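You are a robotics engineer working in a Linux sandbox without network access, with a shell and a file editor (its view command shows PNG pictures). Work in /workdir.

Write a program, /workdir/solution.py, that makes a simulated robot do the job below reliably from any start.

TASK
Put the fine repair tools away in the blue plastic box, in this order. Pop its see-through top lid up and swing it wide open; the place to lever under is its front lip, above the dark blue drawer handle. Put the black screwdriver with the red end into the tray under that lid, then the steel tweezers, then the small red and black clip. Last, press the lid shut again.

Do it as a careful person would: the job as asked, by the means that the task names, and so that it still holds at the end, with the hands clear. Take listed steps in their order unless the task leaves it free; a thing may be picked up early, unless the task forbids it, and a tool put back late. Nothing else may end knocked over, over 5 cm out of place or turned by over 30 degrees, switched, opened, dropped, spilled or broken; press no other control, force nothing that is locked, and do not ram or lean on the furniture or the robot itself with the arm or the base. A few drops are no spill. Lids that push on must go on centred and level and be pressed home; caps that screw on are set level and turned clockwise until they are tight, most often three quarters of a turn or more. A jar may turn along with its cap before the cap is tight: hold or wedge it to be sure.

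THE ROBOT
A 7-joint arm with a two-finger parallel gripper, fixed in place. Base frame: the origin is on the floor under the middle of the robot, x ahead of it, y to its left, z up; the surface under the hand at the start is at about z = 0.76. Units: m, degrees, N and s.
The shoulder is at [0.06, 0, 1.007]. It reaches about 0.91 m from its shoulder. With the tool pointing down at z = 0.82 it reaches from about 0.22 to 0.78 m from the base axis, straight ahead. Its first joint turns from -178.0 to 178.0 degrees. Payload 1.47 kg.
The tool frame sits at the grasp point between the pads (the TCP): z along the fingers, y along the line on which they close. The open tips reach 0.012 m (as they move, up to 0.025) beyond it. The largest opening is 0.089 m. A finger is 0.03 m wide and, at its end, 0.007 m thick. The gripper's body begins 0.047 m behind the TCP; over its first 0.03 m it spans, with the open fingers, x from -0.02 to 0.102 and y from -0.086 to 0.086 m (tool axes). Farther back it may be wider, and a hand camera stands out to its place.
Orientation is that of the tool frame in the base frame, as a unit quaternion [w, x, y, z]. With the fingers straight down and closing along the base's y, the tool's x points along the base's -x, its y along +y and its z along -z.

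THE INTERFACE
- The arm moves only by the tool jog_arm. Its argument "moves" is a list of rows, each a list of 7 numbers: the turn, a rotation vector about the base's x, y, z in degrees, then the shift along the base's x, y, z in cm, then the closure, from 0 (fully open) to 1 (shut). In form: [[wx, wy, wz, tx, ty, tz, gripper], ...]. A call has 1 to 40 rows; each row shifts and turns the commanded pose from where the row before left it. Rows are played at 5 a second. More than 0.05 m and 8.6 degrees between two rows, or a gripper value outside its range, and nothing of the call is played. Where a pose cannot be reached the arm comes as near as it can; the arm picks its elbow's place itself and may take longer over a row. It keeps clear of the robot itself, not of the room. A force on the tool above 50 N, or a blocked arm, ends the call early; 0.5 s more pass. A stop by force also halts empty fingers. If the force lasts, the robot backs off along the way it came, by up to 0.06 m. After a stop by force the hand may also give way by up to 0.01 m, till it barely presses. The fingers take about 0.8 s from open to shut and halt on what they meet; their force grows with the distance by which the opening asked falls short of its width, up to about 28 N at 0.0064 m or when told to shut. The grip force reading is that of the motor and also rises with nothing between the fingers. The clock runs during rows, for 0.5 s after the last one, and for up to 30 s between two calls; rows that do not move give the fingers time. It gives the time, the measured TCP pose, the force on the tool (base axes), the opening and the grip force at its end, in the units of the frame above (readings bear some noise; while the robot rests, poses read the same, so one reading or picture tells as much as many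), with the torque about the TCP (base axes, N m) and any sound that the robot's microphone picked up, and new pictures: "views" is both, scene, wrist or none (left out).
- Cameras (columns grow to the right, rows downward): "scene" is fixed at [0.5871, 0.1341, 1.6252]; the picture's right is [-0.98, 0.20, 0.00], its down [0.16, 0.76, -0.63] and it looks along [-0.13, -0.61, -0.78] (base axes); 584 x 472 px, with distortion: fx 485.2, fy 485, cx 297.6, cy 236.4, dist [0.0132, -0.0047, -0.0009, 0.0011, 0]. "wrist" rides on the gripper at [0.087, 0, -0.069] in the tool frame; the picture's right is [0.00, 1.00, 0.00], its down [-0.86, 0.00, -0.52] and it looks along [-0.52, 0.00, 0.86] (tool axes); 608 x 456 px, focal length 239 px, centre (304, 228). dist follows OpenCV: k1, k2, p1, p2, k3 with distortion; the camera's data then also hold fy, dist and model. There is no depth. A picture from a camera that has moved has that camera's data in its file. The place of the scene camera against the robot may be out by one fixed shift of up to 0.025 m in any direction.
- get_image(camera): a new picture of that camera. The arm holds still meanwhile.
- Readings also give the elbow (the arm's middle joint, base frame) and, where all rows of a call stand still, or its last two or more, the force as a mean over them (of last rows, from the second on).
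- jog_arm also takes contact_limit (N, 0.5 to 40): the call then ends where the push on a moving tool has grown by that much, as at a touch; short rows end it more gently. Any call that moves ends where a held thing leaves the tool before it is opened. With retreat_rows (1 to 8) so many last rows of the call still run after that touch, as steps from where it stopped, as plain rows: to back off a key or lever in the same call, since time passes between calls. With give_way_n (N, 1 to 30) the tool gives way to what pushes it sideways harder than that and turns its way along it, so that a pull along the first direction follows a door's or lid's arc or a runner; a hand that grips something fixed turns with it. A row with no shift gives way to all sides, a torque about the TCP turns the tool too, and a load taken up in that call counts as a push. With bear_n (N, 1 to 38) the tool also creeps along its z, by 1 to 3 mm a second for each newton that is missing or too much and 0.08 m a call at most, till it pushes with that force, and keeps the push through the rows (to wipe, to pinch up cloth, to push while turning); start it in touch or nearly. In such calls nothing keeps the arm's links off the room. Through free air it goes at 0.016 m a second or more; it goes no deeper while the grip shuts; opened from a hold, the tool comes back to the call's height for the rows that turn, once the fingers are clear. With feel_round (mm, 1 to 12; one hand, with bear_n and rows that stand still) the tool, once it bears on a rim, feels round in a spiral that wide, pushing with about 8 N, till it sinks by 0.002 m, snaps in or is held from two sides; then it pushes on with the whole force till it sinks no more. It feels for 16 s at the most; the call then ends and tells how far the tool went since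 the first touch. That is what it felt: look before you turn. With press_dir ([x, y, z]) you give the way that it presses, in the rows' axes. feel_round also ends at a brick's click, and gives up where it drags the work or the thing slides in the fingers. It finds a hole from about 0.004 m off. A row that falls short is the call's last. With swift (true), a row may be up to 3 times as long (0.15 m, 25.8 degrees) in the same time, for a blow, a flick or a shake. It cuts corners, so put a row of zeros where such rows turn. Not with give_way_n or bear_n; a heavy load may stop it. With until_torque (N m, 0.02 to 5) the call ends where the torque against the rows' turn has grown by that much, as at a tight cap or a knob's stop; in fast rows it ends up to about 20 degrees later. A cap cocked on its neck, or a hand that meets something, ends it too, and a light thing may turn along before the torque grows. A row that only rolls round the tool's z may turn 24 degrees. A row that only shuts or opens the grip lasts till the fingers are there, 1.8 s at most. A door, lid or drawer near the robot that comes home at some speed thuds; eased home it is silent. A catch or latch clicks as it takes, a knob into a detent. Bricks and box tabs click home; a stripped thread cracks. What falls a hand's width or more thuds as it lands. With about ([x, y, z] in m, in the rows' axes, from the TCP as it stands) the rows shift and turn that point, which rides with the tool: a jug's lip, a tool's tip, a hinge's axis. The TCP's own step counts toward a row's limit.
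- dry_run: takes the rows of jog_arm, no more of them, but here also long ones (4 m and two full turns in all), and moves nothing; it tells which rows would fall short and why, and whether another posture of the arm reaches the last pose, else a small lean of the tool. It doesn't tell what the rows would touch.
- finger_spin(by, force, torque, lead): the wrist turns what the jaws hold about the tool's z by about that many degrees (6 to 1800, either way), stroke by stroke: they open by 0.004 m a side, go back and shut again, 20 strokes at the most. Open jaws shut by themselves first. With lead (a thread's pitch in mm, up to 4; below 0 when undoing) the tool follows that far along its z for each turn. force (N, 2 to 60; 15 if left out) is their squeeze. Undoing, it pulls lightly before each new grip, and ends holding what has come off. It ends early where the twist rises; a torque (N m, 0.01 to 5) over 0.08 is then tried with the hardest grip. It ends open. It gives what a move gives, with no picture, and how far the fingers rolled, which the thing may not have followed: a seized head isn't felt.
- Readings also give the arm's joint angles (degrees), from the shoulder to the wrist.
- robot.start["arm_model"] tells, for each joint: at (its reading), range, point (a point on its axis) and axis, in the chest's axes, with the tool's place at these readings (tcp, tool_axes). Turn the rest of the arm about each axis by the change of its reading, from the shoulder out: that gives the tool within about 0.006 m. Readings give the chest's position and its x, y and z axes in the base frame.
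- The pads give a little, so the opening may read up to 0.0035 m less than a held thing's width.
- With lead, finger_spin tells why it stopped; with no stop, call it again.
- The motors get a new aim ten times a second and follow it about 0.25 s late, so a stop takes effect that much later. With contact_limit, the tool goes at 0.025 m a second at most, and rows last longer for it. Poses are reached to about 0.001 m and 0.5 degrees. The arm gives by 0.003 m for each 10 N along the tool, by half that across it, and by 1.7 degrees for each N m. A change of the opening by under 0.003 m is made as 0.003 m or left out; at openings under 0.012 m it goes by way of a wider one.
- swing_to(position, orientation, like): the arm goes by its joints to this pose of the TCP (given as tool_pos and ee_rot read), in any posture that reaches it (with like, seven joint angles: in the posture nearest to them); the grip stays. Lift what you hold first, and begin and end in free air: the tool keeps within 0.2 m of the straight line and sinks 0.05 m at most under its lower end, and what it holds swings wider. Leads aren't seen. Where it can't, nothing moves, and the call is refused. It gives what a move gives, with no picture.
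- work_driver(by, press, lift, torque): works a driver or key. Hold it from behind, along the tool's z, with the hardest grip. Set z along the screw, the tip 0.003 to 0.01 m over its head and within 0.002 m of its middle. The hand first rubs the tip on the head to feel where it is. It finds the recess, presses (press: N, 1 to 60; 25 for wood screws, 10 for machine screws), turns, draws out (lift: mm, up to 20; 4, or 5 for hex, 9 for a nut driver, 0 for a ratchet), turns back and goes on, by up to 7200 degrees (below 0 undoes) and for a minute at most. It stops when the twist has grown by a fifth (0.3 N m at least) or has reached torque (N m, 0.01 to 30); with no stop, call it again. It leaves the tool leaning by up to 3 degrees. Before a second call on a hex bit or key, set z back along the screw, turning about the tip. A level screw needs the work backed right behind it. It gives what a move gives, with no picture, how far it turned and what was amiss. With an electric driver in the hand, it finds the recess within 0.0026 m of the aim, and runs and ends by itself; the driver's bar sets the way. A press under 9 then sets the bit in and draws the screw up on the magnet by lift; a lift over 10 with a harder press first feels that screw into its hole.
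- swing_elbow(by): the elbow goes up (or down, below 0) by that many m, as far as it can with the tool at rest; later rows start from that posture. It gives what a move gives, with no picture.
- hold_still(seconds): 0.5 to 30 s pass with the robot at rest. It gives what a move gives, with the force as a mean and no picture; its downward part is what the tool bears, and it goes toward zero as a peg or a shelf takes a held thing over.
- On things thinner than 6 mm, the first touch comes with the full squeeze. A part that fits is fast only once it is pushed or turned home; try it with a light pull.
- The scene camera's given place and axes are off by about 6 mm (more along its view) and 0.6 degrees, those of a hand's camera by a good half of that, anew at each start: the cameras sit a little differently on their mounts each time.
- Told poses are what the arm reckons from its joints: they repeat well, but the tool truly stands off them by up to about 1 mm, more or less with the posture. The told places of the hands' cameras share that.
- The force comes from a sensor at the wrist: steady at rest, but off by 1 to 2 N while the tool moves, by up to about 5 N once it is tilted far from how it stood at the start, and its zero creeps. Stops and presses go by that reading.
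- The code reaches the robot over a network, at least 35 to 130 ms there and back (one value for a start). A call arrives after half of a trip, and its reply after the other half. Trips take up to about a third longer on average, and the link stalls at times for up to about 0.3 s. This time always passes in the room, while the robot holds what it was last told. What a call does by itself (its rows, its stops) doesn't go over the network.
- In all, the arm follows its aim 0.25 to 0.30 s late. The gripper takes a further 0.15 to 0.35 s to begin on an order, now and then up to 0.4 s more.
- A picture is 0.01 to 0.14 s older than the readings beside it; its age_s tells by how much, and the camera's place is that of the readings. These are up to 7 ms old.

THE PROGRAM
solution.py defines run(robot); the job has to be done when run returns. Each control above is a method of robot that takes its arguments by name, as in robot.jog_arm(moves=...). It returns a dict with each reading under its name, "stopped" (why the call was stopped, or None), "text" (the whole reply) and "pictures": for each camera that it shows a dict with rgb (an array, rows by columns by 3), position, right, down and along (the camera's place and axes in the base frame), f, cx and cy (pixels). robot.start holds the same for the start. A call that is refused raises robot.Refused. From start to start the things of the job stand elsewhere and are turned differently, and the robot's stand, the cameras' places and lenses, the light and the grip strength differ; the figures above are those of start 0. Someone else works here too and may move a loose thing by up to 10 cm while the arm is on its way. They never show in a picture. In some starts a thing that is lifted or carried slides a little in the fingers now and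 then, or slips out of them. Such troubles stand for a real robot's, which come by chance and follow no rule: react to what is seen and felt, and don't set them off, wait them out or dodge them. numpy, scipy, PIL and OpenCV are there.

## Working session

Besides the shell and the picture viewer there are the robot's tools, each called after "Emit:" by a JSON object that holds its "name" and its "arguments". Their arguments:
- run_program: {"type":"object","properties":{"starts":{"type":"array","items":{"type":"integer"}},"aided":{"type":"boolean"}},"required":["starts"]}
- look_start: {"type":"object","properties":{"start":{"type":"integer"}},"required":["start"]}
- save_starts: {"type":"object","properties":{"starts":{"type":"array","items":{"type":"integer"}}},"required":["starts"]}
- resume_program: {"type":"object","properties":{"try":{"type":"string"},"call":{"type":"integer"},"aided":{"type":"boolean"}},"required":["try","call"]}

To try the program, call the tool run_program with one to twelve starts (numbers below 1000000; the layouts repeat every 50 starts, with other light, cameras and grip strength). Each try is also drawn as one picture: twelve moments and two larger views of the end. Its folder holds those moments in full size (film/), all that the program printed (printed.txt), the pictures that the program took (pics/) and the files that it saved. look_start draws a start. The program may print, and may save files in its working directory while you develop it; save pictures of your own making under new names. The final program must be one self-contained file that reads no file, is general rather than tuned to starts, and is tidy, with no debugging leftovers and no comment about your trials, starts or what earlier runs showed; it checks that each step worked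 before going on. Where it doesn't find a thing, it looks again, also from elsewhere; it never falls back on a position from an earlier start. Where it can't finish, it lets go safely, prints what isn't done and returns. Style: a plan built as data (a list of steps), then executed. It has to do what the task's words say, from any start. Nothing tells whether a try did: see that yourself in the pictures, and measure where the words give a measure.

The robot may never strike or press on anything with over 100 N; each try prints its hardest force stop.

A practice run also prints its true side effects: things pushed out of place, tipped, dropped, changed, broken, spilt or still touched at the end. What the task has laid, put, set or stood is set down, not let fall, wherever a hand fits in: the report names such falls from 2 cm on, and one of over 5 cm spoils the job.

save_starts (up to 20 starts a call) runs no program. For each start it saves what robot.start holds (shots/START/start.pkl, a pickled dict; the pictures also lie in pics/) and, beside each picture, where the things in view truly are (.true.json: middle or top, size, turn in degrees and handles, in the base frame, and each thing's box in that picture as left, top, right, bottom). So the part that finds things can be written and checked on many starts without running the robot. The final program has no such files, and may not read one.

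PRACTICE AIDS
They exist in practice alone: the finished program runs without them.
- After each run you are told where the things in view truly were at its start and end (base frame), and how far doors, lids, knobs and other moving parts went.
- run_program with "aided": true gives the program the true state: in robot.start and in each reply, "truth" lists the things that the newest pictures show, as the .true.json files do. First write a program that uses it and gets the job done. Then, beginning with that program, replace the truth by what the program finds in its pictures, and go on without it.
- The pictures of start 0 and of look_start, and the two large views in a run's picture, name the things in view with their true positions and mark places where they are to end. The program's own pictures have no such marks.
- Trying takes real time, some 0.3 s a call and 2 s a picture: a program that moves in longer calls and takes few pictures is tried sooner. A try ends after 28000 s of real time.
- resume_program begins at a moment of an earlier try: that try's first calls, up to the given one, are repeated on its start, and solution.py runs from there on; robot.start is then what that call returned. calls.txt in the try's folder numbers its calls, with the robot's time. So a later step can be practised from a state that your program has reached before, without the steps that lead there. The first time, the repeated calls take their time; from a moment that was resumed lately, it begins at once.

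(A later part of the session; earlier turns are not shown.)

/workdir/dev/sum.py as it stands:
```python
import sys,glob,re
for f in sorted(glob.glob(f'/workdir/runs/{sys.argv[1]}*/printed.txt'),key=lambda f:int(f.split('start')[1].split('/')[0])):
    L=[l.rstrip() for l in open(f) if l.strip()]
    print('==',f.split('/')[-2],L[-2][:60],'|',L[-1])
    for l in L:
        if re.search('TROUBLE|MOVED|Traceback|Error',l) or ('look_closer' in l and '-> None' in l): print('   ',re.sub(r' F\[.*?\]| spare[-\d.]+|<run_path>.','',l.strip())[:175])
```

Emit:
{"name": "run_program", "arguments": {"starts": [73,54,56,58,59,61,65,68,69,72,78,88], "aided": true}}

```text
start 73: the program ran to its end; ended at 392 s after 146 calls; force stops 0; side effects: none; picture: runs/013_start73/film.png
truly, at the start (base frame, m): organiser lid middle [0.524, -0.47, 0.871], turned to -0.0 degrees (shut 0.0, open 95.0); precision screwdriver middle [0.737, -0.155, 0.767], turned 55.0 degrees; organiser top tray top [0.525, -0.47, 0.829], turned -92.0 degrees; steel tweezers middle [0.383, -0.274, 0.76], turned 0.0 degrees; red clip middle [0.212, -0.103, 0.765], turned 31.0 degrees
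truly, at the end (base frame, m): organiser lid middle [0.524, -0.47, 0.871], turned to -0.0 degrees (shut 0.0, open 95.0); precision screwdriver middle [0.528, -0.435, 0.834], turned 0.0 degrees; organiser top tray top [0.525, -0.47, 0.829], turned -92.0 degrees; steel tweezers middle [0.524, -0.465, 0.83], turned 0.0 degrees; red clip middle [0.487, -0.495, 0.835], turned 180.0 degrees; tweezer leg middle [0.527, -0.465, 0.834], turned to -0.0 degrees (shut 0.0, open 4.0); blue organiser box middle [0.525, -0.47, 0.804], turned -90.0 degrees; organiser drawer middle [0.521, -0.47, 0.784], slid to 0.0 (shut 0.0, open 0.117); loose phone speaker middle [0.3, -0.15, 0.762], turned -90.0 degrees; black test lead middle [0.684, -0.285, 0.765]; red test lead middle [0.712, -0.364, 0.764]; yellow box lid middle [0.7, -0.546, 0.799], turned to -0.0 degrees (shut 0.0, open 110.0); short pry tool middle [0.717, -0.297, 0.764], turned -29.0 degrees; yellow parts box middle [0.7, -0.546, 0.778], turned -113.0 degrees; smart watch middle [0.4, -0.7, 0.765], turned -90.0 degrees; inner tail strap middle [0.433, -0.7, 0.761], turned to 0.0 degrees (shut 0.0, open 80.0)
truly, parts that move: organiser lid turns from 0 (shut) to 95 (open) degrees: -0 at the start, -0 to 90.3 on the way, -0 at the end; tweezer leg turns from 0 (shut) to 4 (open) degrees: -0 at the start, -0 to -0 on the way, -0 at the end; organiser drawer slides from 0 (shut) to 117 (open) mm: 0 at the start, 0 to 0 on the way, 0 at the end; outer buckle strap turns from 0 (shut) to 80 (open) degrees: -0 at the start, -0 to -0 on the way, -0 at the end; inner buckle strap turns from 0 (shut) to 80 (open) degrees: 0 at the start, 0 to 0 on the way, 0 at the end; inner tail strap turns from 0 (shut) to 80 (open) degrees: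 0 at the start, 0 to 0 on the way, 0 at the end; outer tail strap turns from 0 (shut) to 80 (open) degrees: -0 at the start, -0 to -0 on the way, -0 at the end; yellow box lid turns from 0 (shut) to 110 (open) degrees: -0 at the start, -0 to -0 on the way, -0 at the end

start 54: the program ran to its end; ended at 338 s after 119 calls; force stops 0; side effects: none; picture: runs/013_start54/film.png
truly, at the start (base frame, m): organiser lid middle [0.524, -0.47, 0.871], turned to -0.0 degrees (shut 0.0, open 95.0); precision screwdriver middle [0.737, -0.155, 0.767], turned 55.0 degrees; steel tweezers middle [0.448, -0.274, 0.76], turned 92.0 degrees; red clip middle [0.243, -0.086, 0.765], turned 90.0 degrees
truly, at the end (base frame, m): organiser lid middle [0.524, -0.47, 0.871], turned to -0.0 degrees (shut 0.0, open 95.0); precision screwdriver middle [0.526, -0.435, 0.834], turned 0.0 degrees; organiser top tray top [0.525, -0.47, 0.829], turned -92.0 degrees; steel tweezers middle [0.524, -0.465, 0.83], turned -1.0 degrees; red clip middle [0.484, -0.495, 0.835], turned 0.0 degrees; tweezer leg middle [0.527, -0.465, 0.834], turned to -0.0 degrees (shut 0.0, open 4.0); blue organiser box middle [0.525, -0.47, 0.804], turned -90.0 degrees; organiser drawer middle [0.521, -0.47, 0.784], slid to 0.0 (shut 0.0, open 0.117); loose phone speaker middle [0.3, -0.15, 0.762], turned -90.0 degrees; black test lead middle [0.684, -0.285, 0.765]; red test lead middle [0.712, -0.364, 0.764]; yellow box lid middle [0.7, -0.546, 0.799], turned to -0.0 degrees (shut 0.0, open 110.0); short pry tool middle [0.717, -0.297, 0.764], turned -29.0 degrees; yellow parts box middle [0.7, -0.546, 0.778], turned -113.0 degrees; smart watch middle [0.4, -0.7, 0.765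], turned -90.0 degrees; inner tail strap middle [0.433, -0.7, 0.761], turned to 0.0 degrees (shut 0.0, open 80.0)
truly, parts that move: organiser lid turns from 0 (shut) to 95 (open) degrees: -0 at the start, -0 to 90.4 on the way, -0 at the end; tweezer leg turns from 0 (shut) to 4 (open) degrees: -0 at the start, -0 to -0 on the way, -0 at the end; organiser drawer slides from 0 (shut) to 117 (open) mm: 0 at the start, 0 to 0 on the way, 0 at the end; inner buckle strap turns from 0 (shut) to 80 (open) degrees: 0 at the start, 0 to 0 on the way, 0 at the end; inner tail strap turns from 0 (shut) to 80 (open) degrees: 0 at the start, 0 to 0 on the way, 0 at the end; outer buckle strap turns from 0 (shut) to 80 (open) degrees: -0 at the start, -0 to -0 on the way, -0 at the end; outer tail strap turns from 0 (shut) to 80 (open) degrees: -0 at the start, -0 to -0 on the way, -0 at the end; yellow box lid turns from 0 (shut) to 110 (open) degrees: -0 at the start, -0 to -0 on the way, -0 at the end

start 56: the program ran to its end; ended at 415 s after 150 calls; force stops 0; side effects: none; picture: runs/013_start56/film.png
truly, at the start (base frame, m): organiser lid middle [0.574, -0.47, 0.871], turned to -0.0 degrees (shut 0.0, open 95.0); precision screwdriver middle [0.787, -0.155, 0.767], turned 55.0 degrees; organiser top tray top [0.575, -0.47, 0.829], turned -92.0 degrees; steel tweezers middle [0.568, -0.097, 0.76], turned -145.0 degrees; red clip middle [0.458, -0.374, 0.765], turned 108.0 degrees
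truly, at the end (base frame, m): organiser lid middle [0.574, -0.47, 0.871], turned to -0.0 degrees (shut 0.0, open 95.0); precision screwdriver middle [0.579, -0.436, 0.834], turned 0.0 degrees; organiser top tray top [0.575, -0.47, 0.829], turned -92.0 degrees; steel tweezers middle [0.574, -0.465, 0.83], turned -1.0 degrees; red clip middle [0.536, -0.495, 0.835], turned -180.0 degrees; tweezer leg middle [0.576, -0.465, 0.834], turned to -0.0 degrees (shut 0.0, open 4.0); blue organiser box middle [0.575, -0.47, 0.804], turned -90.0 degrees; organiser drawer middle [0.57, -0.47, 0.784], slid to 0.0 (shut 0.0, open 0.117); loose phone speaker middle [0.35, -0.15, 0.762], turned -90.0 degrees; black test lead middle [0.734, -0.285, 0.765]; red test lead middle [0.762, -0.364, 0.764]; yellow box lid middle [0.75, -0.546, 0.799], turned to -0.0 degrees (shut 0.0, open 110.0); short pry tool middle [0.767, -0.297, 0.764], turned -29.0 degrees; yellow parts box middle [0.75, -0.546, 0.778], turned -113.0 degrees; smart watch middle [0.45, -0.7, 0.765], turned -90.0 degrees; inner tail strap middle [0.483, -0.7, 0.761], turned to 0.0 degrees (shut 0.0, open 80.0)
truly, parts that move: organiser lid turns from 0 (shut) to 95 (open) degrees: -0 at the start, -0 to 90.3 on the way, -0 at the end; tweezer leg turns from 0 (shut) to 4 (open) degrees: -0 at the start, -0 to 0.1 on the way, -0 at the end; organiser drawer slides from 0 (shut) to 117 (open) mm: 0 at the start, 0 to 0 on the way, 0 at the end; outer buckle strap turns from 0 (shut) to 80 (open) degrees: -0 at the start, -0 to -0 on the way, -0 at the end; inner buckle strap turns from 0 (shut) to 80 (open) degrees: 0 at the start, 0 to 0 on the way, 0 at the end; inner tail strap turns from 0 (shut) to 80 (open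) degrees: 0 at the start, 0 to 0 on the way, 0 at the end; outer tail strap turns from 0 (shut) to 80 (open) degrees: -0 at the start, -0 to -0 on the way, -0 at the end; yellow box lid turns from 0 (shut) to 110 (open) degrees: -0 at the start, -0 to -0 on the way, -0 at the end

start 58: the program ran to its end; ended at 438 s after 167 calls; force stops 0; side effects: none; picture: runs/013_start58/film.png
truly, at the start (base frame, m): organiser lid middle [0.524, -0.52, 0.871], turned to -0.0 degrees (shut 0.0, open 95.0); precision screwdriver middle [0.737, -0.205, 0.767], turned 55.0 degrees; organiser top tray top [0.525, -0.52, 0.829], turned -92.0 degrees; steel tweezers middle [0.234, -0.466, 0.76], turned 6.0 degrees; red clip middle [0.428, -0.298, 0.765], turned 30.0 degrees
truly, at the end (base frame, m): organiser lid middle [0.524, -0.52, 0.871], turned to -0.0 degrees (shut 0.0, open 95.0); precision screwdriver middle [0.524, -0.486, 0.834], turned 0.0 degrees; organiser top tray top [0.525, -0.52, 0.829], turned -92.0 degrees; steel tweezers middle [0.523, -0.518, 0.83], turned 0.0 degrees; red clip middle [0.483, -0.551, 0.835], turned 0.0 degrees; tweezer leg middle [0.526, -0.518, 0.834], turned to -0.0 degrees (shut 0.0, open 4.0); blue organiser box middle [0.525, -0.52, 0.804], turned -90.0 degrees; organiser drawer middle [0.52, -0.52, 0.784], slid to 0.0 (shut 0.0, open 0.117); loose phone speaker middle [0.3, -0.2, 0.762], turned -90.0 degrees; black test lead middle [0.684, -0.335, 0.765]; red test lead middle [0.712, -0.414, 0.764]; yellow box lid middle [0.7, -0.596, 0.799], turned to -0.0 degrees (shut 0.0, open 110.0); short pry tool middle [0.717, -0.347, 0.764], turned -29.0 degrees; yellow parts box middle [0.7, -0.596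, 0.778], turned -113.0 degrees; smart watch middle [0.4, -0.75, 0.765], turned -90.0 degrees; inner tail strap middle [0.433, -0.75, 0.761], turned to 0.0 degrees (shut 0.0, open 80.0)
truly, parts that move: organiser lid turns from 0 (shut) to 95 (open) degrees: -0 at the start, -0 to 89.8 on the way, -0 at the end; tweezer leg turns from 0 (shut) to 4 (open) degrees: -0 at the start, -0 to -0 on the way, -0 at the end; organiser drawer slides from 0 (shut) to 117 (open) mm: 0 at the start, 0 to 0 on the way, 0 at the end; outer buckle strap turns from 0 (shut) to 80 (open) degrees: -0 at the start, -0 to -0 on the way, -0 at the end; inner buckle strap turns from 0 (shut) to 80 (open) degrees: 0 at the start, 0 to 0 on the way, 0 at the end; inner tail strap turns from 0 (shut) to 80 (open) degrees: 0 at the start, 0 to 0 on the way, 0 at the end; outer tail strap turns from 0 (shut) to 80 (open) degrees: -0 at the start, -0 to -0 on the way, -0 at the end; yellow box lid turns from 0 (shut) to 110 (open) degrees: -0 at the start, -0 to -0 on the way, -0 at the end

start 59: the program ran to its end; ended at 328 s after 123 calls; force stops 0; side effects: none; picture: runs/013_start59/film.png
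truly, at the start (base frame, m): organiser lid middle [0.524, -0.57, 0.871], turned to -0.0 degrees (shut 0.0, open 95.0); precision screwdriver middle [0.737, -0.255, 0.767], turned 55.0 degrees; organiser top tray top [0.525, -0.57, 0.829], turned -92.0 degrees; steel tweezers middle [0.452, -0.419, 0.76], turned -5.0 degrees; red clip middle [0.303, -0.523, 0.765], turned 23.0 degrees; loose phone speaker middle [0.3, -0.25, 0.762], turned -90.0 degrees
truly, at the end (base frame, m): organiser lid middle [0.523, -0.57, 0.871], turned to -0.0 degrees (shut 0.0, open 95.0); precision screwdriver middle [0.527, -0.535, 0.834], turned -1.0 degrees; organiser top tray top [0.524, -0.57, 0.829], turned -92.0 degrees; steel tweezers middle [0.52, -0.567, 0.83], turned 1.0 degrees; red clip middle [0.478, -0.601, 0.835], turned -1.0 degrees; tweezer leg middle [0.523, -0.567, 0.834], turned to -0.0 degrees (shut 0.0, open 4.0); sim tray middle [0.478, -0.539, 0.772], turned -117.0 degrees; blue organiser box middle [0.524, -0.57, 0.804], turned -90.0 degrees; organiser drawer middle [0.52, -0.57, 0.784], slid to 0.0 (shut 0.0, open 0.117); loose phone speaker middle [0.3, -0.25, 0.762], turned -90.0 degrees; black test lead middle [0.684, -0.385, 0.765]; red test lead middle [0.712, -0.464, 0.764]; yellow box lid middle [0.7, -0.646, 0.799], turned to -0.0 degrees (shut 0.0, open 110.0); short pry tool middle [0.717, -0.397, 0.764], turned -29.0 degrees; yellow parts box middle [0.7, -0.646, 0.778], turned -113.0 degrees; smart watch middle [0.4, -0.8, 0.765], turned -90.0 degrees
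truly, parts that move: organiser lid turns from 0 (shut) to 95 (open) degrees: -0 at the start, -0 to 91.1 on the way, -0 at the end; tweezer leg turns from 0 (shut) to 4 (open) degrees: -0 at the start, -0 to -0 on the way, -0 at the end; organiser drawer slides from 0 (shut) to 117 (open) mm: 0 at the start, 0 to 0 on the way, 0 at the end; outer buckle strap turns from 0 (shut) to 80 (open) degrees: -0 at the start, -0 to -0 on the way, -0 at the end; inner buckle strap turns from 0 (shut) to 80 (open) degrees: 0 at the start, 0 to 0 on the way, 0 at the end; inner tail strap turns from 0 (shut) to 80 (open) degrees: 0 at the start, 0 to 0 on the way, 0 at the end; outer tail strap turns from 0 (shut) to 80 (open) degrees: -0 at the start, -0 to -0 on the way, -0 at the end; yellow box lid turns from 0 (shut) to 110 (open) degrees: -0 at the start, -0 to -0 on the way, -0 at the end

start 61: the program ran to its end; ended at 341 s after 118 calls; force stops 0; side effects: none; picture: runs/013_start61/film.png
truly, at the start (base frame, m): organiser lid middle [0.524, -0.52, 0.871], turned to -0.0 degrees (shut 0.0, open 95.0); precision screwdriver middle [0.737, -0.205, 0.767], turned 55.0 degrees; organiser top tray top [0.525, -0.52, 0.829], turned -92.0 degrees; steel tweezers middle [0.321, -0.124, 0.76], turned 162.0 degrees; red clip middle [0.334, -0.358, 0.765], turned -66.0 degrees; loose phone speaker middle [0.3, -0.2, 0.762], turned -90.0 degrees
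truly, at the end (base frame, m): organiser lid middle [0.524, -0.52, 0.871], turned to -0.0 degrees (shut 0.0, open 95.0); precision screwdriver middle [0.527, -0.483, 0.834], turned 0.0 degrees; organiser top tray top [0.525, -0.52, 0.829], turned -92.0 degrees; steel tweezers middle [0.523, -0.513, 0.83], turned 0.0 degrees; red clip middle [0.487, -0.544, 0.835], turned -180.0 degrees; tweezer leg middle [0.526, -0.513, 0.834], turned to -0.0 degrees (shut 0.0, open 4.0); sim tray middle [0.479, -0.49, 0.772], turned -117.0 degrees; blue organiser box middle [0.525, -0.52, 0.804], turned -90.0 degrees; organiser drawer middle [0.52, -0.52, 0.784], slid to 0.0 (shut 0.0, open 0.117); sim tray middle [0.487, -0.55, 0.772], turned -76.0 degrees; loose phone speaker middle [0.3, -0.2, 0.762], turned -90.0 degrees; black test lead middle [0.684, -0.335, 0.765]; red test lead middle [0.712, -0.414, 0.764]; yellow box lid middle [0.7, -0.596, 0.799], turned to -0.0 degrees (shut 0.0, open 110.0); short pry tool middle [0.717, -0.347, 0.764], turned -29.0 degrees; yellow parts box middle [0.7, -0.596, 0.778], turned -113.0 degrees
truly, parts that move: organiser lid turns from 0 (shut) to 95 (open) degrees: -0 at the start, -0 to 90.6 on the way, -0 at the end; tweezer leg turns from 0 (shut) to 4 (open) degrees: -0 at the start, -0 to 0.1 on the way, -0 at the end; organiser drawer slides from 0 (shut) to 117 (open) mm: 0 at the start, 0 to 0 on the way, 0 at the end; outer buckle strap turns from 0 (shut) to 80 (open) degrees: -0 at the start, -0 to -0 on the way, -0 at the end; inner buckle strap turns from 0 (shut) to 80 (open) degrees: 0 at the start, 0 to 0 on the way, 0 at the end; inner tail strap turns from 0 (shut) to 80 (open) degrees: 0 at the start, 0 to 0 on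 the way, 0 at the end; outer tail strap turns from 0 (shut) to 80 (open) degrees: -0 at the start, -0 to -0 on the way, -0 at the end; yellow box lid turns from 0 (shut) to 110 (open) degrees: -0 at the start, -0 to -0 on the way, -0 at the end

start 65: the program ran to its end; ended at 330 s after 119 calls; force stops 0; side effects: none; picture: runs/013_start65/film.png
truly, at the start (base frame, m): organiser lid middle [0.574, -0.52, 0.871], turned to -0.0 degrees (shut 0.0, open 95.0); precision screwdriver middle [0.787, -0.205, 0.767], turned 55.0 degrees; organiser top tray top [0.575, -0.52, 0.829], turned -92.0 degrees; steel tweezers middle [0.548, -0.097, 0.76], turned 127.0 degrees; red clip middle [0.425, -0.31, 0.765], turned 164.0 degrees; loose phone speaker middle [0.35, -0.2, 0.762], turned -90.0 degrees
truly, at the end (base frame, m): organiser lid middle [0.573, -0.52, 0.871], turned to -0.0 degrees (shut 0.0, open 95.0); precision screwdriver middle [0.578, -0.485, 0.834], turned 0.0 degrees; organiser top tray top [0.574, -0.52, 0.829], turned -92.0 degrees; steel tweezers middle [0.573, -0.514, 0.83], turned 0.0 degrees; red clip middle [0.536, -0.549, 0.835], turned 179.0 degrees; tweezer leg middle [0.576, -0.514, 0.834], turned to -0.0 degrees (shut 0.0, open 4.0); blue organiser box middle [0.574, -0.52, 0.804], turned -90.0 degrees; organiser drawer middle [0.57, -0.52, 0.784], slid to 0.0 (shut 0.0, open 0.117); loose phone speaker middle [0.35, -0.2, 0.762], turned -90.0 degrees; black test lead middle [0.734, -0.335, 0.765]; red test lead middle [0.762, -0.414, 0.764]; yellow box lid middle [0.75, -0.596, 0.799], turned to -0.0 degrees (shut 0.0, open 110.0); short pry tool middle [0.767, -0.347, 0.764], turned -29.0 degrees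; yellow parts box middle [0.75, -0.596, 0.778], turned -113.0 degrees; smart watch middle [0.45, -0.75, 0.765], turned -90.0 degrees; inner tail strap middle [0.483, -0.75, 0.761], turned to 0.0 degrees (shut 0.0, open 80.0)
truly, parts that move: organiser lid turns from 0 (shut) to 95 (open) degrees: -0 at the start, -0 to 90.2 on the way, -0 at the end; tweezer leg turns from 0 (shut) to 4 (open) degrees: -0 at the start, -0 to -0 on the way, -0 at the end; organiser drawer slides from 0 (shut) to 117 (open) mm: 0 at the start, 0 to 0 on the way, 0 at the end; outer buckle strap turns from 0 (shut) to 80 (open) degrees: -0 at the start, -0 to -0 on the way, -0 at the end; inner buckle strap turns from 0 (shut) to 80 (open) degrees: 0 at the start, 0 to 0 on the way, 0 at the end; inner tail strap turns from 0 (shut) to 80 (open) degrees: 0 at the start, 0 to 0 on the way, 0 at the end; outer tail strap turns from 0 (shut) to 80 (open) degrees: -0 at the start, -0 to -0 on the way, -0 at the end; yellow box lid turns from 0 (shut) to 110 (open) degrees: -0 at the start, -0 to -0 on the way, -0 at the end

start 68: the program ran to its end; ended at 331 s after 118 calls; force stops 0; side effects: none; picture: runs/013_start68/film.png
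truly, at the start (base frame, m): organiser lid middle [0.524, -0.47, 0.871], turned to -0.0 degrees (shut 0.0, open 95.0); precision screwdriver middle [0.737, -0.155, 0.767], turned 55.0 degrees; organiser top tray top [0.525, -0.47, 0.829], turned -92.0 degrees; steel tweezers middle [0.421, -0.115, 0.76], turned -170.0 degrees; red clip middle [0.385, -0.157, 0.765], turned -63.0 degrees; sim tray middle [0.479, -0.44, 0.772], turned -117.0 degrees; blue organiser box middle [0.525, -0.47, 0.804], turned -90.0 degrees
truly, at the end (base frame, m): organiser lid middle [0.524, -0.47, 0.871], turned to -0.0 degrees (shut 0.0, open 95.0); precision screwdriver middle [0.529, -0.435, 0.834], turned 1.0 degrees; organiser top tray top [0.525, -0.47, 0.829], turned -92.0 degrees; steel tweezers middle [0.525, -0.464, 0.83], turned 1.0 degrees; red clip middle [0.491, -0.495, 0.835], turned -179.0 degrees; tweezer leg middle [0.528, -0.464, 0.834], turned to -0.0 degrees (shut 0.0, open 4.0); sim tray middle [0.479, -0.44, 0.772], turned -117.0 degrees; blue organiser box middle [0.525, -0.47, 0.804], turned -90.0 degrees; organiser drawer middle [0.52, -0.47, 0.784], slid to 0.0 (shut 0.0, open 0.117); sim tray middle [0.487, -0.5, 0.772], turned -76.0 degrees; loose phone speaker middle [0.3, -0.15, 0.762], turned -90.0 degrees; black test lead middle [0.684, -0.285, 0.765]; red test lead middle [0.712, -0.364, 0.764]; yellow box lid middle [0.7, -0.546, 0.799], turned to -0.0 degrees (shut 0.0, open 110.0); short pry tool middle [0.717, -0.297, 0.764], turned -29.0 degrees; yellow parts box middle [0.7, -0.546, 0.778], turned -113.0 degrees
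truly, parts that move: organiser lid turns from 0 (shut) to 95 (open) degrees: -0 at the start, -0 to 90.3 on the way, -0 at the end; tweezer leg turns from 0 (shut) to 4 (open) degrees: -0 at the start, -0 to -0 on the way, -0 at the end; organiser drawer slides from 0 (shut) to 117 (open) mm: 0 at the start, 0 to 0 on the way, 0 at the end; outer buckle strap turns from 0 (shut) to 80 (open) degrees: -0 at the start, -0 to -0 on the way, -0 at the end; inner buckle strap turns from 0 (shut) to 80 (open) degrees: 0 at the start, 0 to 0 on the way, 0 at the end; inner tail strap turns from 0 (shut) to 80 (open) degrees: 0 at the start, 0 to 0 on the way, 0 at the end; outer tail strap turns from 0 (shut) to 80 (open) degrees: -0 at the start, -0 to -0 on the way, -0 at the end; yellow box lid turns from 0 (shut) to 110 (open) degrees: -0 at the start, -0 to -0 on the way, -0 at the end

start 69: the program ran to its end; ended at 525 s after 214 calls; force stops 0; side effects: none; picture: runs/013_start69/film.png
truly, at the start (base frame, m): organiser lid middle [0.524, -0.57, 0.871], turned to -0.0 degrees (shut 0.0, open 95.0); precision screwdriver middle [0.737, -0.255, 0.767], turned 55.0 degrees; organiser top tray top [0.525, -0.57, 0.829], turned -92.0 degrees; steel tweezers middle [0.473, -0.312, 0.76], turned 137.0 degrees; red clip middle [0.39, -0.623, 0.765], turned -94.0 degrees
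truly, at the end (base frame, m): organiser lid middle [0.525, -0.57, 0.871], turned to -0.0 degrees (shut 0.0, open 95.0); precision screwdriver middle [0.525, -0.532, 0.834], turned 0.0 degrees; organiser top tray top [0.526, -0.57, 0.829], turned -92.0 degrees; steel tweezers middle [0.521, -0.561, 0.83], turned 1.0 degrees; red clip middle [0.487, -0.592, 0.835], turned 180.0 degrees; tweezer leg middle [0.524, -0.561, 0.834], turned to -0.0 degrees (shut 0.0, open 4.0); blue organiser box middle [0.526, -0.57, 0.804], turned -90.0 degrees; organiser drawer middle [0.521, -0.57, 0.784], slid to 0.0 (shut 0.0, open 0.117); loose phone speaker middle [0.3, -0.25, 0.762], turned -90.0 degrees; black test lead middle [0.684, -0.385, 0.765]; red test lead middle [0.712, -0.464, 0.764]; yellow box lid middle [0.7, -0.646, 0.799], turned to -0.0 degrees (shut 0.0, open 110.0); short pry tool middle [0.717, -0.397, 0.764], turned -29.0 degrees; yellow parts box middle [0.7, -0.646, 0.778], turned -113.0 degrees; smart watch middle [0.4, -0.8, 0.765], turned -90.0 degrees; inner tail strap middle [0.433, -0.8, 0.761], turned to 0.0 degrees (shut 0.0, open 80.0)
truly, parts that move: organiser lid turns from 0 (shut) to 95 (open) degrees: -0 at the start, -0 to 89.8 on the way, -0 at the end; tweezer leg turns from 0 (shut) to 4 (open) degrees: -0 at the start, -0 to -0 on the way, -0 at the end; organiser drawer slides from 0 (shut) to 117 (open) mm: 0 at the start, 0 to 0 on the way, 0 at the end; outer buckle strap turns from 0 (shut) to 80 (open) degrees: -0 at the start, -0 to -0 on the way, -0 at the end; inner buckle strap turns from 0 (shut) to 80 (open) degrees: 0 at the start, 0 to 0 on the way, 0 at the end; inner tail strap turns from 0 (shut) to 80 (open) degrees: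 0 at the start, 0 to 0 on the way, 0 at the end; outer tail strap turns from 0 (shut) to 80 (open) degrees: -0 at the start, -0 to -0 on the way, -0 at the end; yellow box lid turns from 0 (shut) to 110 (open) degrees: -0 at the start, -0 to -0 on the way, -0 at the end

start 72: the program ran to its end; ended at 317 s after 117 calls; force stops 0; side effects: none; picture: runs/013_start72/film.png
truly, at the start (base frame, m): organiser lid middle [0.524, -0.52, 0.871], turned to -0.0 degrees (shut 0.0, open 95.0); precision screwdriver middle [0.737, -0.205, 0.767], turned 55.0 degrees; organiser top tray top [0.525, -0.52, 0.829], turned -92.0 degrees; steel tweezers middle [0.275, -0.48, 0.76], turned 79.0 degrees; red clip middle [0.249, -0.547, 0.765], turned 161.0 degrees; loose phone speaker middle [0.3, -0.2, 0.762], turned -90.0 degrees
truly, at the end (base frame, m): organiser lid middle [0.524, -0.52, 0.871], turned to -0.0 degrees (shut 0.0, open 95.0); precision screwdriver middle [0.527, -0.485, 0.834], turned 0.0 degrees; organiser top tray top [0.525, -0.52, 0.829], turned -92.0 degrees; steel tweezers middle [0.525, -0.516, 0.83], turned 0.0 degrees; red clip middle [0.487, -0.546, 0.835], turned 180.0 degrees; tweezer leg middle [0.528, -0.516, 0.834], turned to -0.0 degrees (shut 0.0, open 4.0); sim tray middle [0.479, -0.49, 0.772], turned -117.0 degrees; blue organiser box middle [0.525, -0.52, 0.804], turned -90.0 degrees; organiser drawer middle [0.52, -0.52, 0.784], slid to 0.0 (shut 0.0, open 0.117); sim tray middle [0.487, -0.55, 0.772], turned -76.0 degrees; loose phone speaker middle [0.3, -0.2, 0.762], turned -90.0 degrees; black test lead middle [0.684, -0.335, 0.765]; red test lead middle [0.712, -0.414, 0.764]; yellow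 box lid middle [0.7, -0.596, 0.799], turned to -0.0 degrees (shut 0.0, open 110.0); short pry tool middle [0.717, -0.347, 0.764], turned -29.0 degrees; yellow parts box middle [0.7, -0.596, 0.778], turned -113.0 degrees
truly, parts that move: organiser lid turns from 0 (shut) to 95 (open) degrees: -0 at the start, -0 to 90.8 on the way, -0 at the end; tweezer leg turns from 0 (shut) to 4 (open) degrees: -0 at the start, -0 to 0.3 on the way, -0 at the end; organiser drawer slides from 0 (shut) to 117 (open) mm: 0 at the start, 0 to 0 on the way, 0 at the end; outer buckle strap turns from 0 (shut) to 80 (open) degrees: -0 at the start, -0 to -0 on the way, -0 at the end; inner buckle strap turns from 0 (shut) to 80 (open) degrees: 0 at the start, 0 to 0 on the way, 0 at the end; inner tail strap turns from 0 (shut) to 80 (open) degrees: 0 at the start, 0 to 0 on the way, 0 at the end; outer tail strap turns from 0 (shut) to 80 (open) degrees: -0 at the start, -0 to -0 on the way, -0 at the end; yellow box lid turns from 0 (shut) to 110 (open) degrees: -0 at the start, -0 to -0 on the way, -0 at the end

start 78: the program ran to its end; ended at 341 s after 121 calls; force stops 0; side effects: none; picture: runs/013_start78/film.png
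truly, at the start (base frame, m): organiser lid middle [0.574, -0.52, 0.871], turned to -0.0 degrees (shut 0.0, open 95.0); precision screwdriver middle [0.787, -0.205, 0.767], turned 55.0 degrees; steel tweezers middle [0.441, -0.413, 0.76], turned 90.0 degrees; red clip middle [0.455, -0.165, 0.765], turned -55.0 degrees; loose phone speaker middle [0.35, -0.2, 0.762], turned -90.0 degrees
truly, at the end (base frame, m): organiser lid middle [0.573, -0.52, 0.871], turned to -0.0 degrees (shut 0.0, open 95.0); precision screwdriver middle [0.577, -0.484, 0.834], turned -1.0 degrees; steel tweezers middle [0.566, -0.513, 0.83], turned -180.0 degrees; red clip middle [0.532, -0.549, 0.835], turned -179.0 degrees; tweezer leg middle [0.564, -0.513, 0.834], turned to -0.0 degrees (shut 0.0, open 4.0); sim tray middle [0.528, -0.49, 0.772], turned -117.0 degrees; blue organiser box middle [0.575, -0.52, 0.804], turned -90.0 degrees; organiser drawer middle [0.57, -0.52, 0.784], slid to 0.0 (shut 0.0, open 0.117); sim tray middle [0.537, -0.55, 0.772], turned -76.0 degrees; loose phone speaker middle [0.35, -0.2, 0.762], turned -90.0 degrees; black test lead middle [0.734, -0.335, 0.765]; red test lead middle [0.762, -0.414, 0.764]; yellow box lid middle [0.75, -0.596, 0.799], turned to -0.0 degrees (shut 0.0, open 110.0); short pry tool middle [0.767, -0.347, 0.764], turned -29.0 degrees; yellow parts box middle [0.75, -0.596, 0.778], turned -113.0 degrees; smart watch middle [0.45, -0.75, 0.765], turned -90.0 degrees
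truly, parts that move: organiser lid turns from 0 (shut) to 95 (open) degrees: -0 at the start, -0 to 89.1 on the way, -0 at the end; tweezer leg turns from 0 (shut) to 4 (open) degrees: -0 at the start, -0 to -0 on the way, -0 at the end; organiser drawer slides from 0 (shut) to 117 (open) mm: 0 at the start, 0 to 0 on the way, 0 at the end; outer buckle strap turns from 0 (shut) to 80 (open) degrees: -0 at the start, -0 to -0 on the way, -0 at the end; inner buckle strap turns from 0 (shut) to 80 (open) degrees: 0 at the start, 0 to 0 on the way, 0 at the end; inner tail strap turns from 0 (shut) to 80 (open) degrees: 0 at the start, 0 to 0 on the way, 0 at the end; outer tail strap turns from 0 (shut) to 80 (open) degrees: -0 at the start, -0 to -0 on the way, -0 at the end; yellow box lid turns from 0 (shut) to 110 (open) degrees: -0 at the start, -0 to -0 on the way, -0 at the end

start 88: the program ran to its end; ended at 332 s after 119 calls; force stops 0; side effects: none; picture: runs/013_start88/film.png
truly, at the start (base frame, m): organiser lid middle [0.524, -0.52, 0.871], turned to -0.0 degrees (shut 0.0, open 95.0); precision screwdriver middle [0.737, -0.205, 0.767], turned 55.0 degrees; steel tweezers middle [0.407, -0.062, 0.76], turned 110.0 degrees; red clip middle [0.428, -0.236, 0.765], turned 173.0 degrees; tweezer leg middle [0.406, -0.059, 0.764], turned to -0.0 degrees (shut 0.0, open 4.0); small fan rotor middle [0.84, 0.213, 0.982], turned to 0.0 degrees (shut 0.0, open 360.0)
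truly, at the end (base frame, m): organiser lid middle [0.524, -0.521, 0.871], turned to -0.0 degrees (shut 0.0, open 95.0); precision screwdriver middle [0.527, -0.485, 0.834], turned 1.0 degrees; steel tweezers middle [0.526, -0.514, 0.83], turned 1.0 degrees; red clip middle [0.487, -0.545, 0.835], turned -179.0 degrees; tweezer leg middle [0.528, -0.514, 0.834], turned to -0.0 degrees (shut 0.0, open 4.0); blue organiser box middle [0.525, -0.521, 0.804], turned -90.0 degrees; organiser drawer middle [0.521, -0.521, 0.784], slid to 0.0 (shut 0.0, open 0.117); loose phone speaker middle [0.3, -0.2, 0.762], turned -90.0 degrees; black test lead middle [0.684, -0.335, 0.765]; red test lead middle [0.712, -0.414, 0.764]; yellow box lid middle [0.7, -0.596, 0.799], turned to -0.0 degrees (shut 0.0, open 110.0); short pry tool middle [0.717, -0.347, 0.764], turned -29.0 degrees; yellow parts box middle [0.7, -0.596, 0.778], turned -113.0 degrees; smart watch middle [0.4, -0.75, 0.765], turned -90.0 degrees; inner tail strap middle [0.433, -0.75, 0.761], turned to 0.0 degrees (shut 0.0, open 80.0); outer tail strap middle [0.458, -0.75, 0.761], turned to -0.0 degrees (shut 0.0, open 80.0)
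truly, parts that move: organiser lid turns from 0 (shut) to 95 (open) degrees: -0 at the start, -0 to 90.3 on the way, -0 at the end; tweezer leg turns from 0 (shut) to 4 (open) degrees: -0 at the start, -0 to 0.5 on the way, -0 at the end; small fan rotor turns from 0 (shut) to 360 (open) degrees: 0 at the start, 0 to 0 on the way, 0 at the end; organiser drawer slides from 0 (shut) to 117 (open) mm: 0 at the start, 0 to 0 on the way, 0 at the end; outer buckle strap turns from 0 (shut) to 80 (open) degrees: -0 at the start, -0 to -0 on the way, -0 at the end; inner buckle strap turns from 0 (shut) to 80 (open) degrees: 0 at the start, 0 to 0 on the way, 0 at the end; inner tail strap turns from 0 (shut) to 80 (open) degrees: 0 at the start, 0 to 0 on the way, 0 at the end; outer tail strap turns from 0 (shut) to 80 (open) degrees: -0 at the start, -0 to -0 on the way, -0 at the end
```

```bash
cd /workdir; python3 dev/sum.py 013 | cut -c1-220 | head -60
```

```text
== 013_start54 All three tools are in the tray and the lid is shut. | cpu 67 clock 337.7
== 013_start56 All three tools are in the tray and the lid is shut. | cpu 83 clock 414.9
    TROUBLE Slipped: it slipped out of the fingers <[0.516, -0.2278, 0.7929] h60 pitch-0 side-1> w0.0 j[10, 24, -38, 118, 21, 44, 79] stopped in row 23:  stopped in row 23: the he
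    MOVED steel tweezers [0.568, -0.097, 0.76] -145.0 -> [0.524, -0.206, 0.76] 74.0 2 at tray steel tweezers
== 013_start58 All three tools are in the tray and the lid is shut. | cpu 101 clock 437.6
    TROUBLE Slipped: it slipped out of the fingers <[0.4428, -0.3331, 0.8759] h0 pitch0 side-0> w0.0 j[-14, 12, -29, 115, 8, 54, 133] stopped in row 27:  stopped in row 27: the he
    MOVED precision screwdriver [0.737, -0.205, 0.767] 55.0 -> [0.459, -0.355, 0.764] 7.0 180 at tray precision screwdriver
    254.6 look_closer tweezers -> None guess [0.4577 -0.2969 0.760 y89 s0.35] true [0.234, -0.466, 0.76] 6.0 tilt 2
    263.4 look_closer tweezers -> None guess [0.4618 -0.4182 0.760 y-92 s0.29] true [0.234, -0.466, 0.76] 6.0 tilt 2
    269.9 look_closer tweezers -> None guess [0.7861 0.0429 0.760 y2 s0.27] true [0.234, -0.466, 0.76] 6.0 tilt 2
== 013_start59 All three tools are in the tray and the lid is shut. | cpu 66 clock 327.7
== 013_start61 All three tools are in the tray and the lid is shut. | cpu 68 clock 340.5
== 013_start65 All three tools are in the tray and the lid is shut. | cpu 68 clock 330.4
== 013_start68 All three tools are in the tray and the lid is shut. | cpu 66 clock 330.9
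== 013_start69 All three tools are in the tray and the lid is shut. | cpu 110 clock 524.6
    TROUBLE Slipped: it slipped out of the fingers <[0.4417, -0.3773, 0.8466] h1 pitch10 side-0> w0.0 j[-21, 16, -28, 117, 22, 43, 117] stopped in row 25:  stopped in row 25: the 
    MOVED precision screwdriver [0.737, -0.255, 0.767] 55.0 -> [0.454, -0.369, 0.764] 1.0 120 at tray precision screwdriver
    TROUBLE Trouble: the fingers missed the clip <[0.3885, -0.6312, 0.8094] h80 pitch9 side-18> w0.0221 j[-64, 60, -12, 50, 32, 72, 19]   None
    MOVED red clip [0.39, -0.623, 0.765] -94.0 -> [0.414, -0.629, 0.765] -153.0 0 at tray red clip
    TROUBLE Slipped: it slipped out of the fingers <[0.2939, -0.5678, 0.7982] h0 pitch10 side0> w0.0 j[-55, 36, -20, 94, 27, 52, 93] stopped in row 10:  stopped in row 10: the hel
    MOVED red clip [0.414, -0.629, 0.765] -153.0 -> [0.3, -0.583, 0.765] -103.0 0 at tray red clip
== 013_start72 All three tools are in the tray and the lid is shut. | cpu 64 clock 317.0
== 013_start73 All three tools are in the tray and the lid is shut. | cpu 84 clock 391.7
    MOVED steel tweezers [0.383, -0.274, 0.76] 0.0 -> [0.31, -0.249, 0.76] -1.0 2 at near steel tweezers
    TROUBLE Trouble: the tweezers is no longer there <[0.373, -0.2741, 0.8056] h0 pitch0 side-0> w0.0293 j[-10, 3, -31, 139, 2, 38, 137]   None
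== 013_start78 All three tools are in the tray and the lid is shut. | cpu 62 clock 341.4
== 013_start88 All three tools are in the tray and the lid is shut. | cpu 66 clock 331.6
```

```bash
cd /workdir && ls && wc -l src/* && cat dev/build.sh && cat src/1_head.py
```

```text
dev
pics
runs
shots
solution.py
src
start0
v
  205 src/1_head.py
  301 src/2_vision.py
   95 src/3_arm.py
  415 src/4_job.py
 1016 total
cd /workdir; cat src/1_head.py src/2_vision.py src/3_arm.py src/4_job.py > solution.py; [ "$1" = final ] || cat dev/wrap.py >> solution.py; python3 -c "import solution"
"""Put the screwdriver, the tweezers and the clip into the top tray of the blue box.

Lengths are in metres and angles in degrees; places are in the robot's base frame unless
they are said to be in the frame of the tool, the box, the lid or a thing.
"""
from contextlib import suppress
from copy import copy
from dataclasses import dataclass, replace
from itertools import product

import cv2
import numpy as np
from scipy.spatial.transform import Rotation

TABLE = 0.76
SEARCHED = (0.15, 0.88), (-0.82, 0.15)
UP = np.array([0.0, 0.0, 1.0])

# The arm: shoulder to wrist, the wrist's sideways offset, and wrist to TCP.
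SHOULDER = np.array([0.06, 0.0, 1.007])
ARM_SPAN, WRIST_OFFSET, HAND_LENGTH = 0.649, 0.076, 0.247

# The gripper, and the points of it that do the work (tool frame).
FULL_OPEN, FINGER_HALF_WIDTH, FINGER_THICKNESS = 0.0888, 0.015, 0.007
TIPS = np.array([0.0, 0.0, 0.0247])
TIPS_BACK_CORNER = np.array([-FINGER_HALF_WIDTH, 0.0, 0.0244])
OPEN_FINGER_TIP = np.array([0.0, FULL_OPEN / 2, 0.012])

# The box. Its frame stands on the table under its middle, with x from the lip to the hinge.
BOX_HALF_DEPTH, BOX_HALF_WIDTH, RIM_HEIGHT, TRAY_FLOOR = 0.087, 0.077, 0.088, 0.069
TRAY_HALF_SIZES = (0.075, 0.062)
HINGE = np.array([BOX_HALF_DEPTH, 0.0, RIM_HEIGHT])
HANDLE = np.array([-0.091, 0.0, 0.039])

# The lid. Its frame is that of the box, moved to the hinge and turned with the lid.
LIP_FRONT, LIP_BOTTOM, LIP_TOP, LIP_HALF_WIDTH = -0.178, -0.008, 0.007, 0.016
ROOF_INSIDE, ROOF_OUTSIDE = 0.026, 0.031
LID_LIFTED, LID_WIDE_OPEN = 70.0, 91.0


class Trouble(Exception):
    """Something that a step needs did not work out."""


class Slipped(Trouble):
    """The held thing has left the fingers."""


# ------------------------------------------------------------------ geometry

def turn(axis, angle):
    return Rotation.from_euler(axis, angle, degrees=True).as_matrix()


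def wrap(angle):
    return (angle + 180.0) % 360.0 - 180.0


def hand_axes(yaw, pitch=0.0, side=0.0, roll=0.0):
    """Tool axes: fingers down with the camera behind them as seen along yaw, then rolled
    about the fingers, pitched to point along yaw, and leant sideways."""
    down = np.diag([-1.0, 1.0, -1.0])
    return turn("z", yaw) @ turn("x", side) @ turn("y", -pitch) @ turn("z", roll) @ down


@dataclass(frozen=True)
class Pose:
    """A place and a turn of the tool."""
    p: np.ndarray
    axes: np.ndarray

    @staticmethod
    def putting(tool_point, place, axes):
        return Pose(np.asarray(place, float) - axes @ tool_point, axes)

    def at(self, tool_points):
        return self.p + np.asarray(tool_points) @ self.axes.T

    def shifted(self, shift):
        return Pose(self.p + shift, self.axes)

    def at_height(self, z):
        return self.shifted(UP * (z - self.at(TIPS)[2]))


@dataclass(frozen=True)
class Place:
    """Where something stands or lies: its origin, its heading and how well it was seen."""
    p: np.ndarray
    yaw: float
    score: float = 0.0

    def at(self, points):
        return self.p + np.asarray(points) @ turn("z", self.yaw).T

    def local(self, points):
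        return (np.asarray(points) - self.p) @ turn("z", self.yaw)


def on_lid(box, angle, points):
    """Points of the lid's frame in the base frame, with the lid open by that angle."""
    return box.at(HINGE + np.asarray(points) @ turn("y", angle).T)


def bearing(p):
    return np.degrees(np.arctan2(p[1] - SHOULDER[1], p[0] - SHOULDER[0]))


def spare_reach(pose):
    """How much farther the arm could still stretch at this pose."""
    arm = pose.at([0, 0, -HAND_LENGTH]) - SHOULDER
    along = arm @ pose.axes[:, 2]
    across = np.sqrt(max(arm @ arm - along ** 2, 0.0))
    return ARM_SPAN - np.hypot(along, across - WRIST_OFFSET)


def wrist_roll(pose):
    """The last joint's angle at this pose, with the elbow up."""
    wrist = pose.at([0, 0, -HAND_LENGTH])
    stretch = ARM_SPAN - spare_reach(pose)
    elbow = (SHOULDER + wrist) / 2 + UP * np.sqrt(max(ARM_SPAN ** 2 - stretch ** 2, 0.0)) / 2
    forearm = (wrist - elbow) @ pose.axes
    return np.degrees(np.arctan2(-forearm[1], forearm[0]))


def reachable(pose):
    return 0.006 < spare_reach(pose) < 0.505 and abs(wrist_roll(pose)) < 165


def drawn_in(pose):
    """The pose, brought nearer to the shoulder if it lies out of reach."""
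    inward = -turn("z", bearing(pose.p))[:, 0]
    for _ in range(60):
        if spare_reach(pose) > 0.008:
            break
        pose = pose.shifted(0.005 * inward)
    return pose


def lean_and_twist(axes):
    """Splits tool axes into a lean from the vertical (rotation vector) and a heading."""
    lean = Rotation.align_vectors([axes[:, 2]], [-UP])[0]
    upright = lean.inv().as_matrix() @ axes
    return lean.as_rotvec(), np.degrees(np.arctan2(-upright[1, 0], -upright[0, 0]))


def lean_between(pose, other):
    return np.degrees(Rotation.from_matrix(pose.axes @ other.axes.T).magnitude())


def between(start, end, step, turn_step=7.0):
    """Poses from start to end in small steps, turning the way that the last joint allows."""
    (lean0, twist0), (lean1, twist1) = lean_and_twist(start.axes), lean_and_twist(end.axes)

    def line(twist, count):
        return [Pose(start.p + s * (end.p - start.p),
                     Rotation.from_rotvec(lean0 + s * (lean1 - lean0)).as_matrix()
                     @ hand_axes(twist0 + s * twist))
                for s in np.linspace(0, 1, count + 1)]

    twist = wrap(twist1 - twist0)
    if np.abs(np.diff([wrist_roll(pose) for pose in line(twist, 8)])).max() > 180:
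        twist -= np.copysign(360.0, twist)
    turning = abs(twist) + np.degrees(np.linalg.norm(lean1 - lean0))
    count = max(1.0, np.linalg.norm(end.p - start.p) / step, turning / turn_step)
    return line(twist, int(np.ceil(count)))[1:]


def block(xs, ys, zs, spacing=0.012):
    """A grid of points that fills a block."""
    axes = [np.linspace(a, b, int(np.ceil((b - a) / spacing)) + 1) for a, b in (xs, ys, zs)]
    return np.stack(np.meshgrid(*axes), -1).reshape(-1, 3)


def finger_points(width):
    """The ends of both fingers (tool frame)."""
    half = width / 2 + FINGER_THICKNESS
    return block((-FINGER_HALF_WIDTH, FINGER_HALF_WIDTH), (-half, half), (0.0, TIPS[2]))


def body_points(width):
    """The rest of the hand (tool frame): knuckles, housing, camera and wrist."""
    half = width / 2
    return np.vstack([block((-0.018, 0.018), (-half - 0.025, half + 0.025), (-0.025, -0.008)),
                      block((-0.020, 0.020), (-half - 0.042, half + 0.042), (-0.077, -0.035)),
                      block((0.060, 0.102), (-0.025, 0.025), (-0.100, -0.050), 0.02),
                      block((-0.040, 0.040), (-0.055, 0.055), (-0.160, -0.077), 0.02),
                      block((-0.075, -0.040), (-0.025, 0.025), (-0.150, -0.085), 0.02),
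                      block((-0.045, 0.045), (-0.045, 0.045), (-0.290, -0.160), 0.03)])


def box_clearance(box, lid_angle, points):
    """The least distance from these points to the box and its lid."""
    def distance(local, low, high):
        return np.linalg.norm(np.maximum(np.maximum(low - local, local - high), 0), axis=1).min()

    local = box.local(points)
    body = distance(local, np.array([HANDLE[0], -BOX_HALF_WIDTH, -1.0]),
                    np.array([BOX_HALF_DEPTH, BOX_HALF_WIDTH, RIM_HEIGHT]))
    lid = distance((local - HINGE) @ turn("y", lid_angle),
                   np.array([LIP_FRONT, -BOX_HALF_WIDTH, -0.003]),
                   np.array([0.0, BOX_HALF_WIDTH, ROOF_OUTSIDE]))
    return min(body, lid)
```

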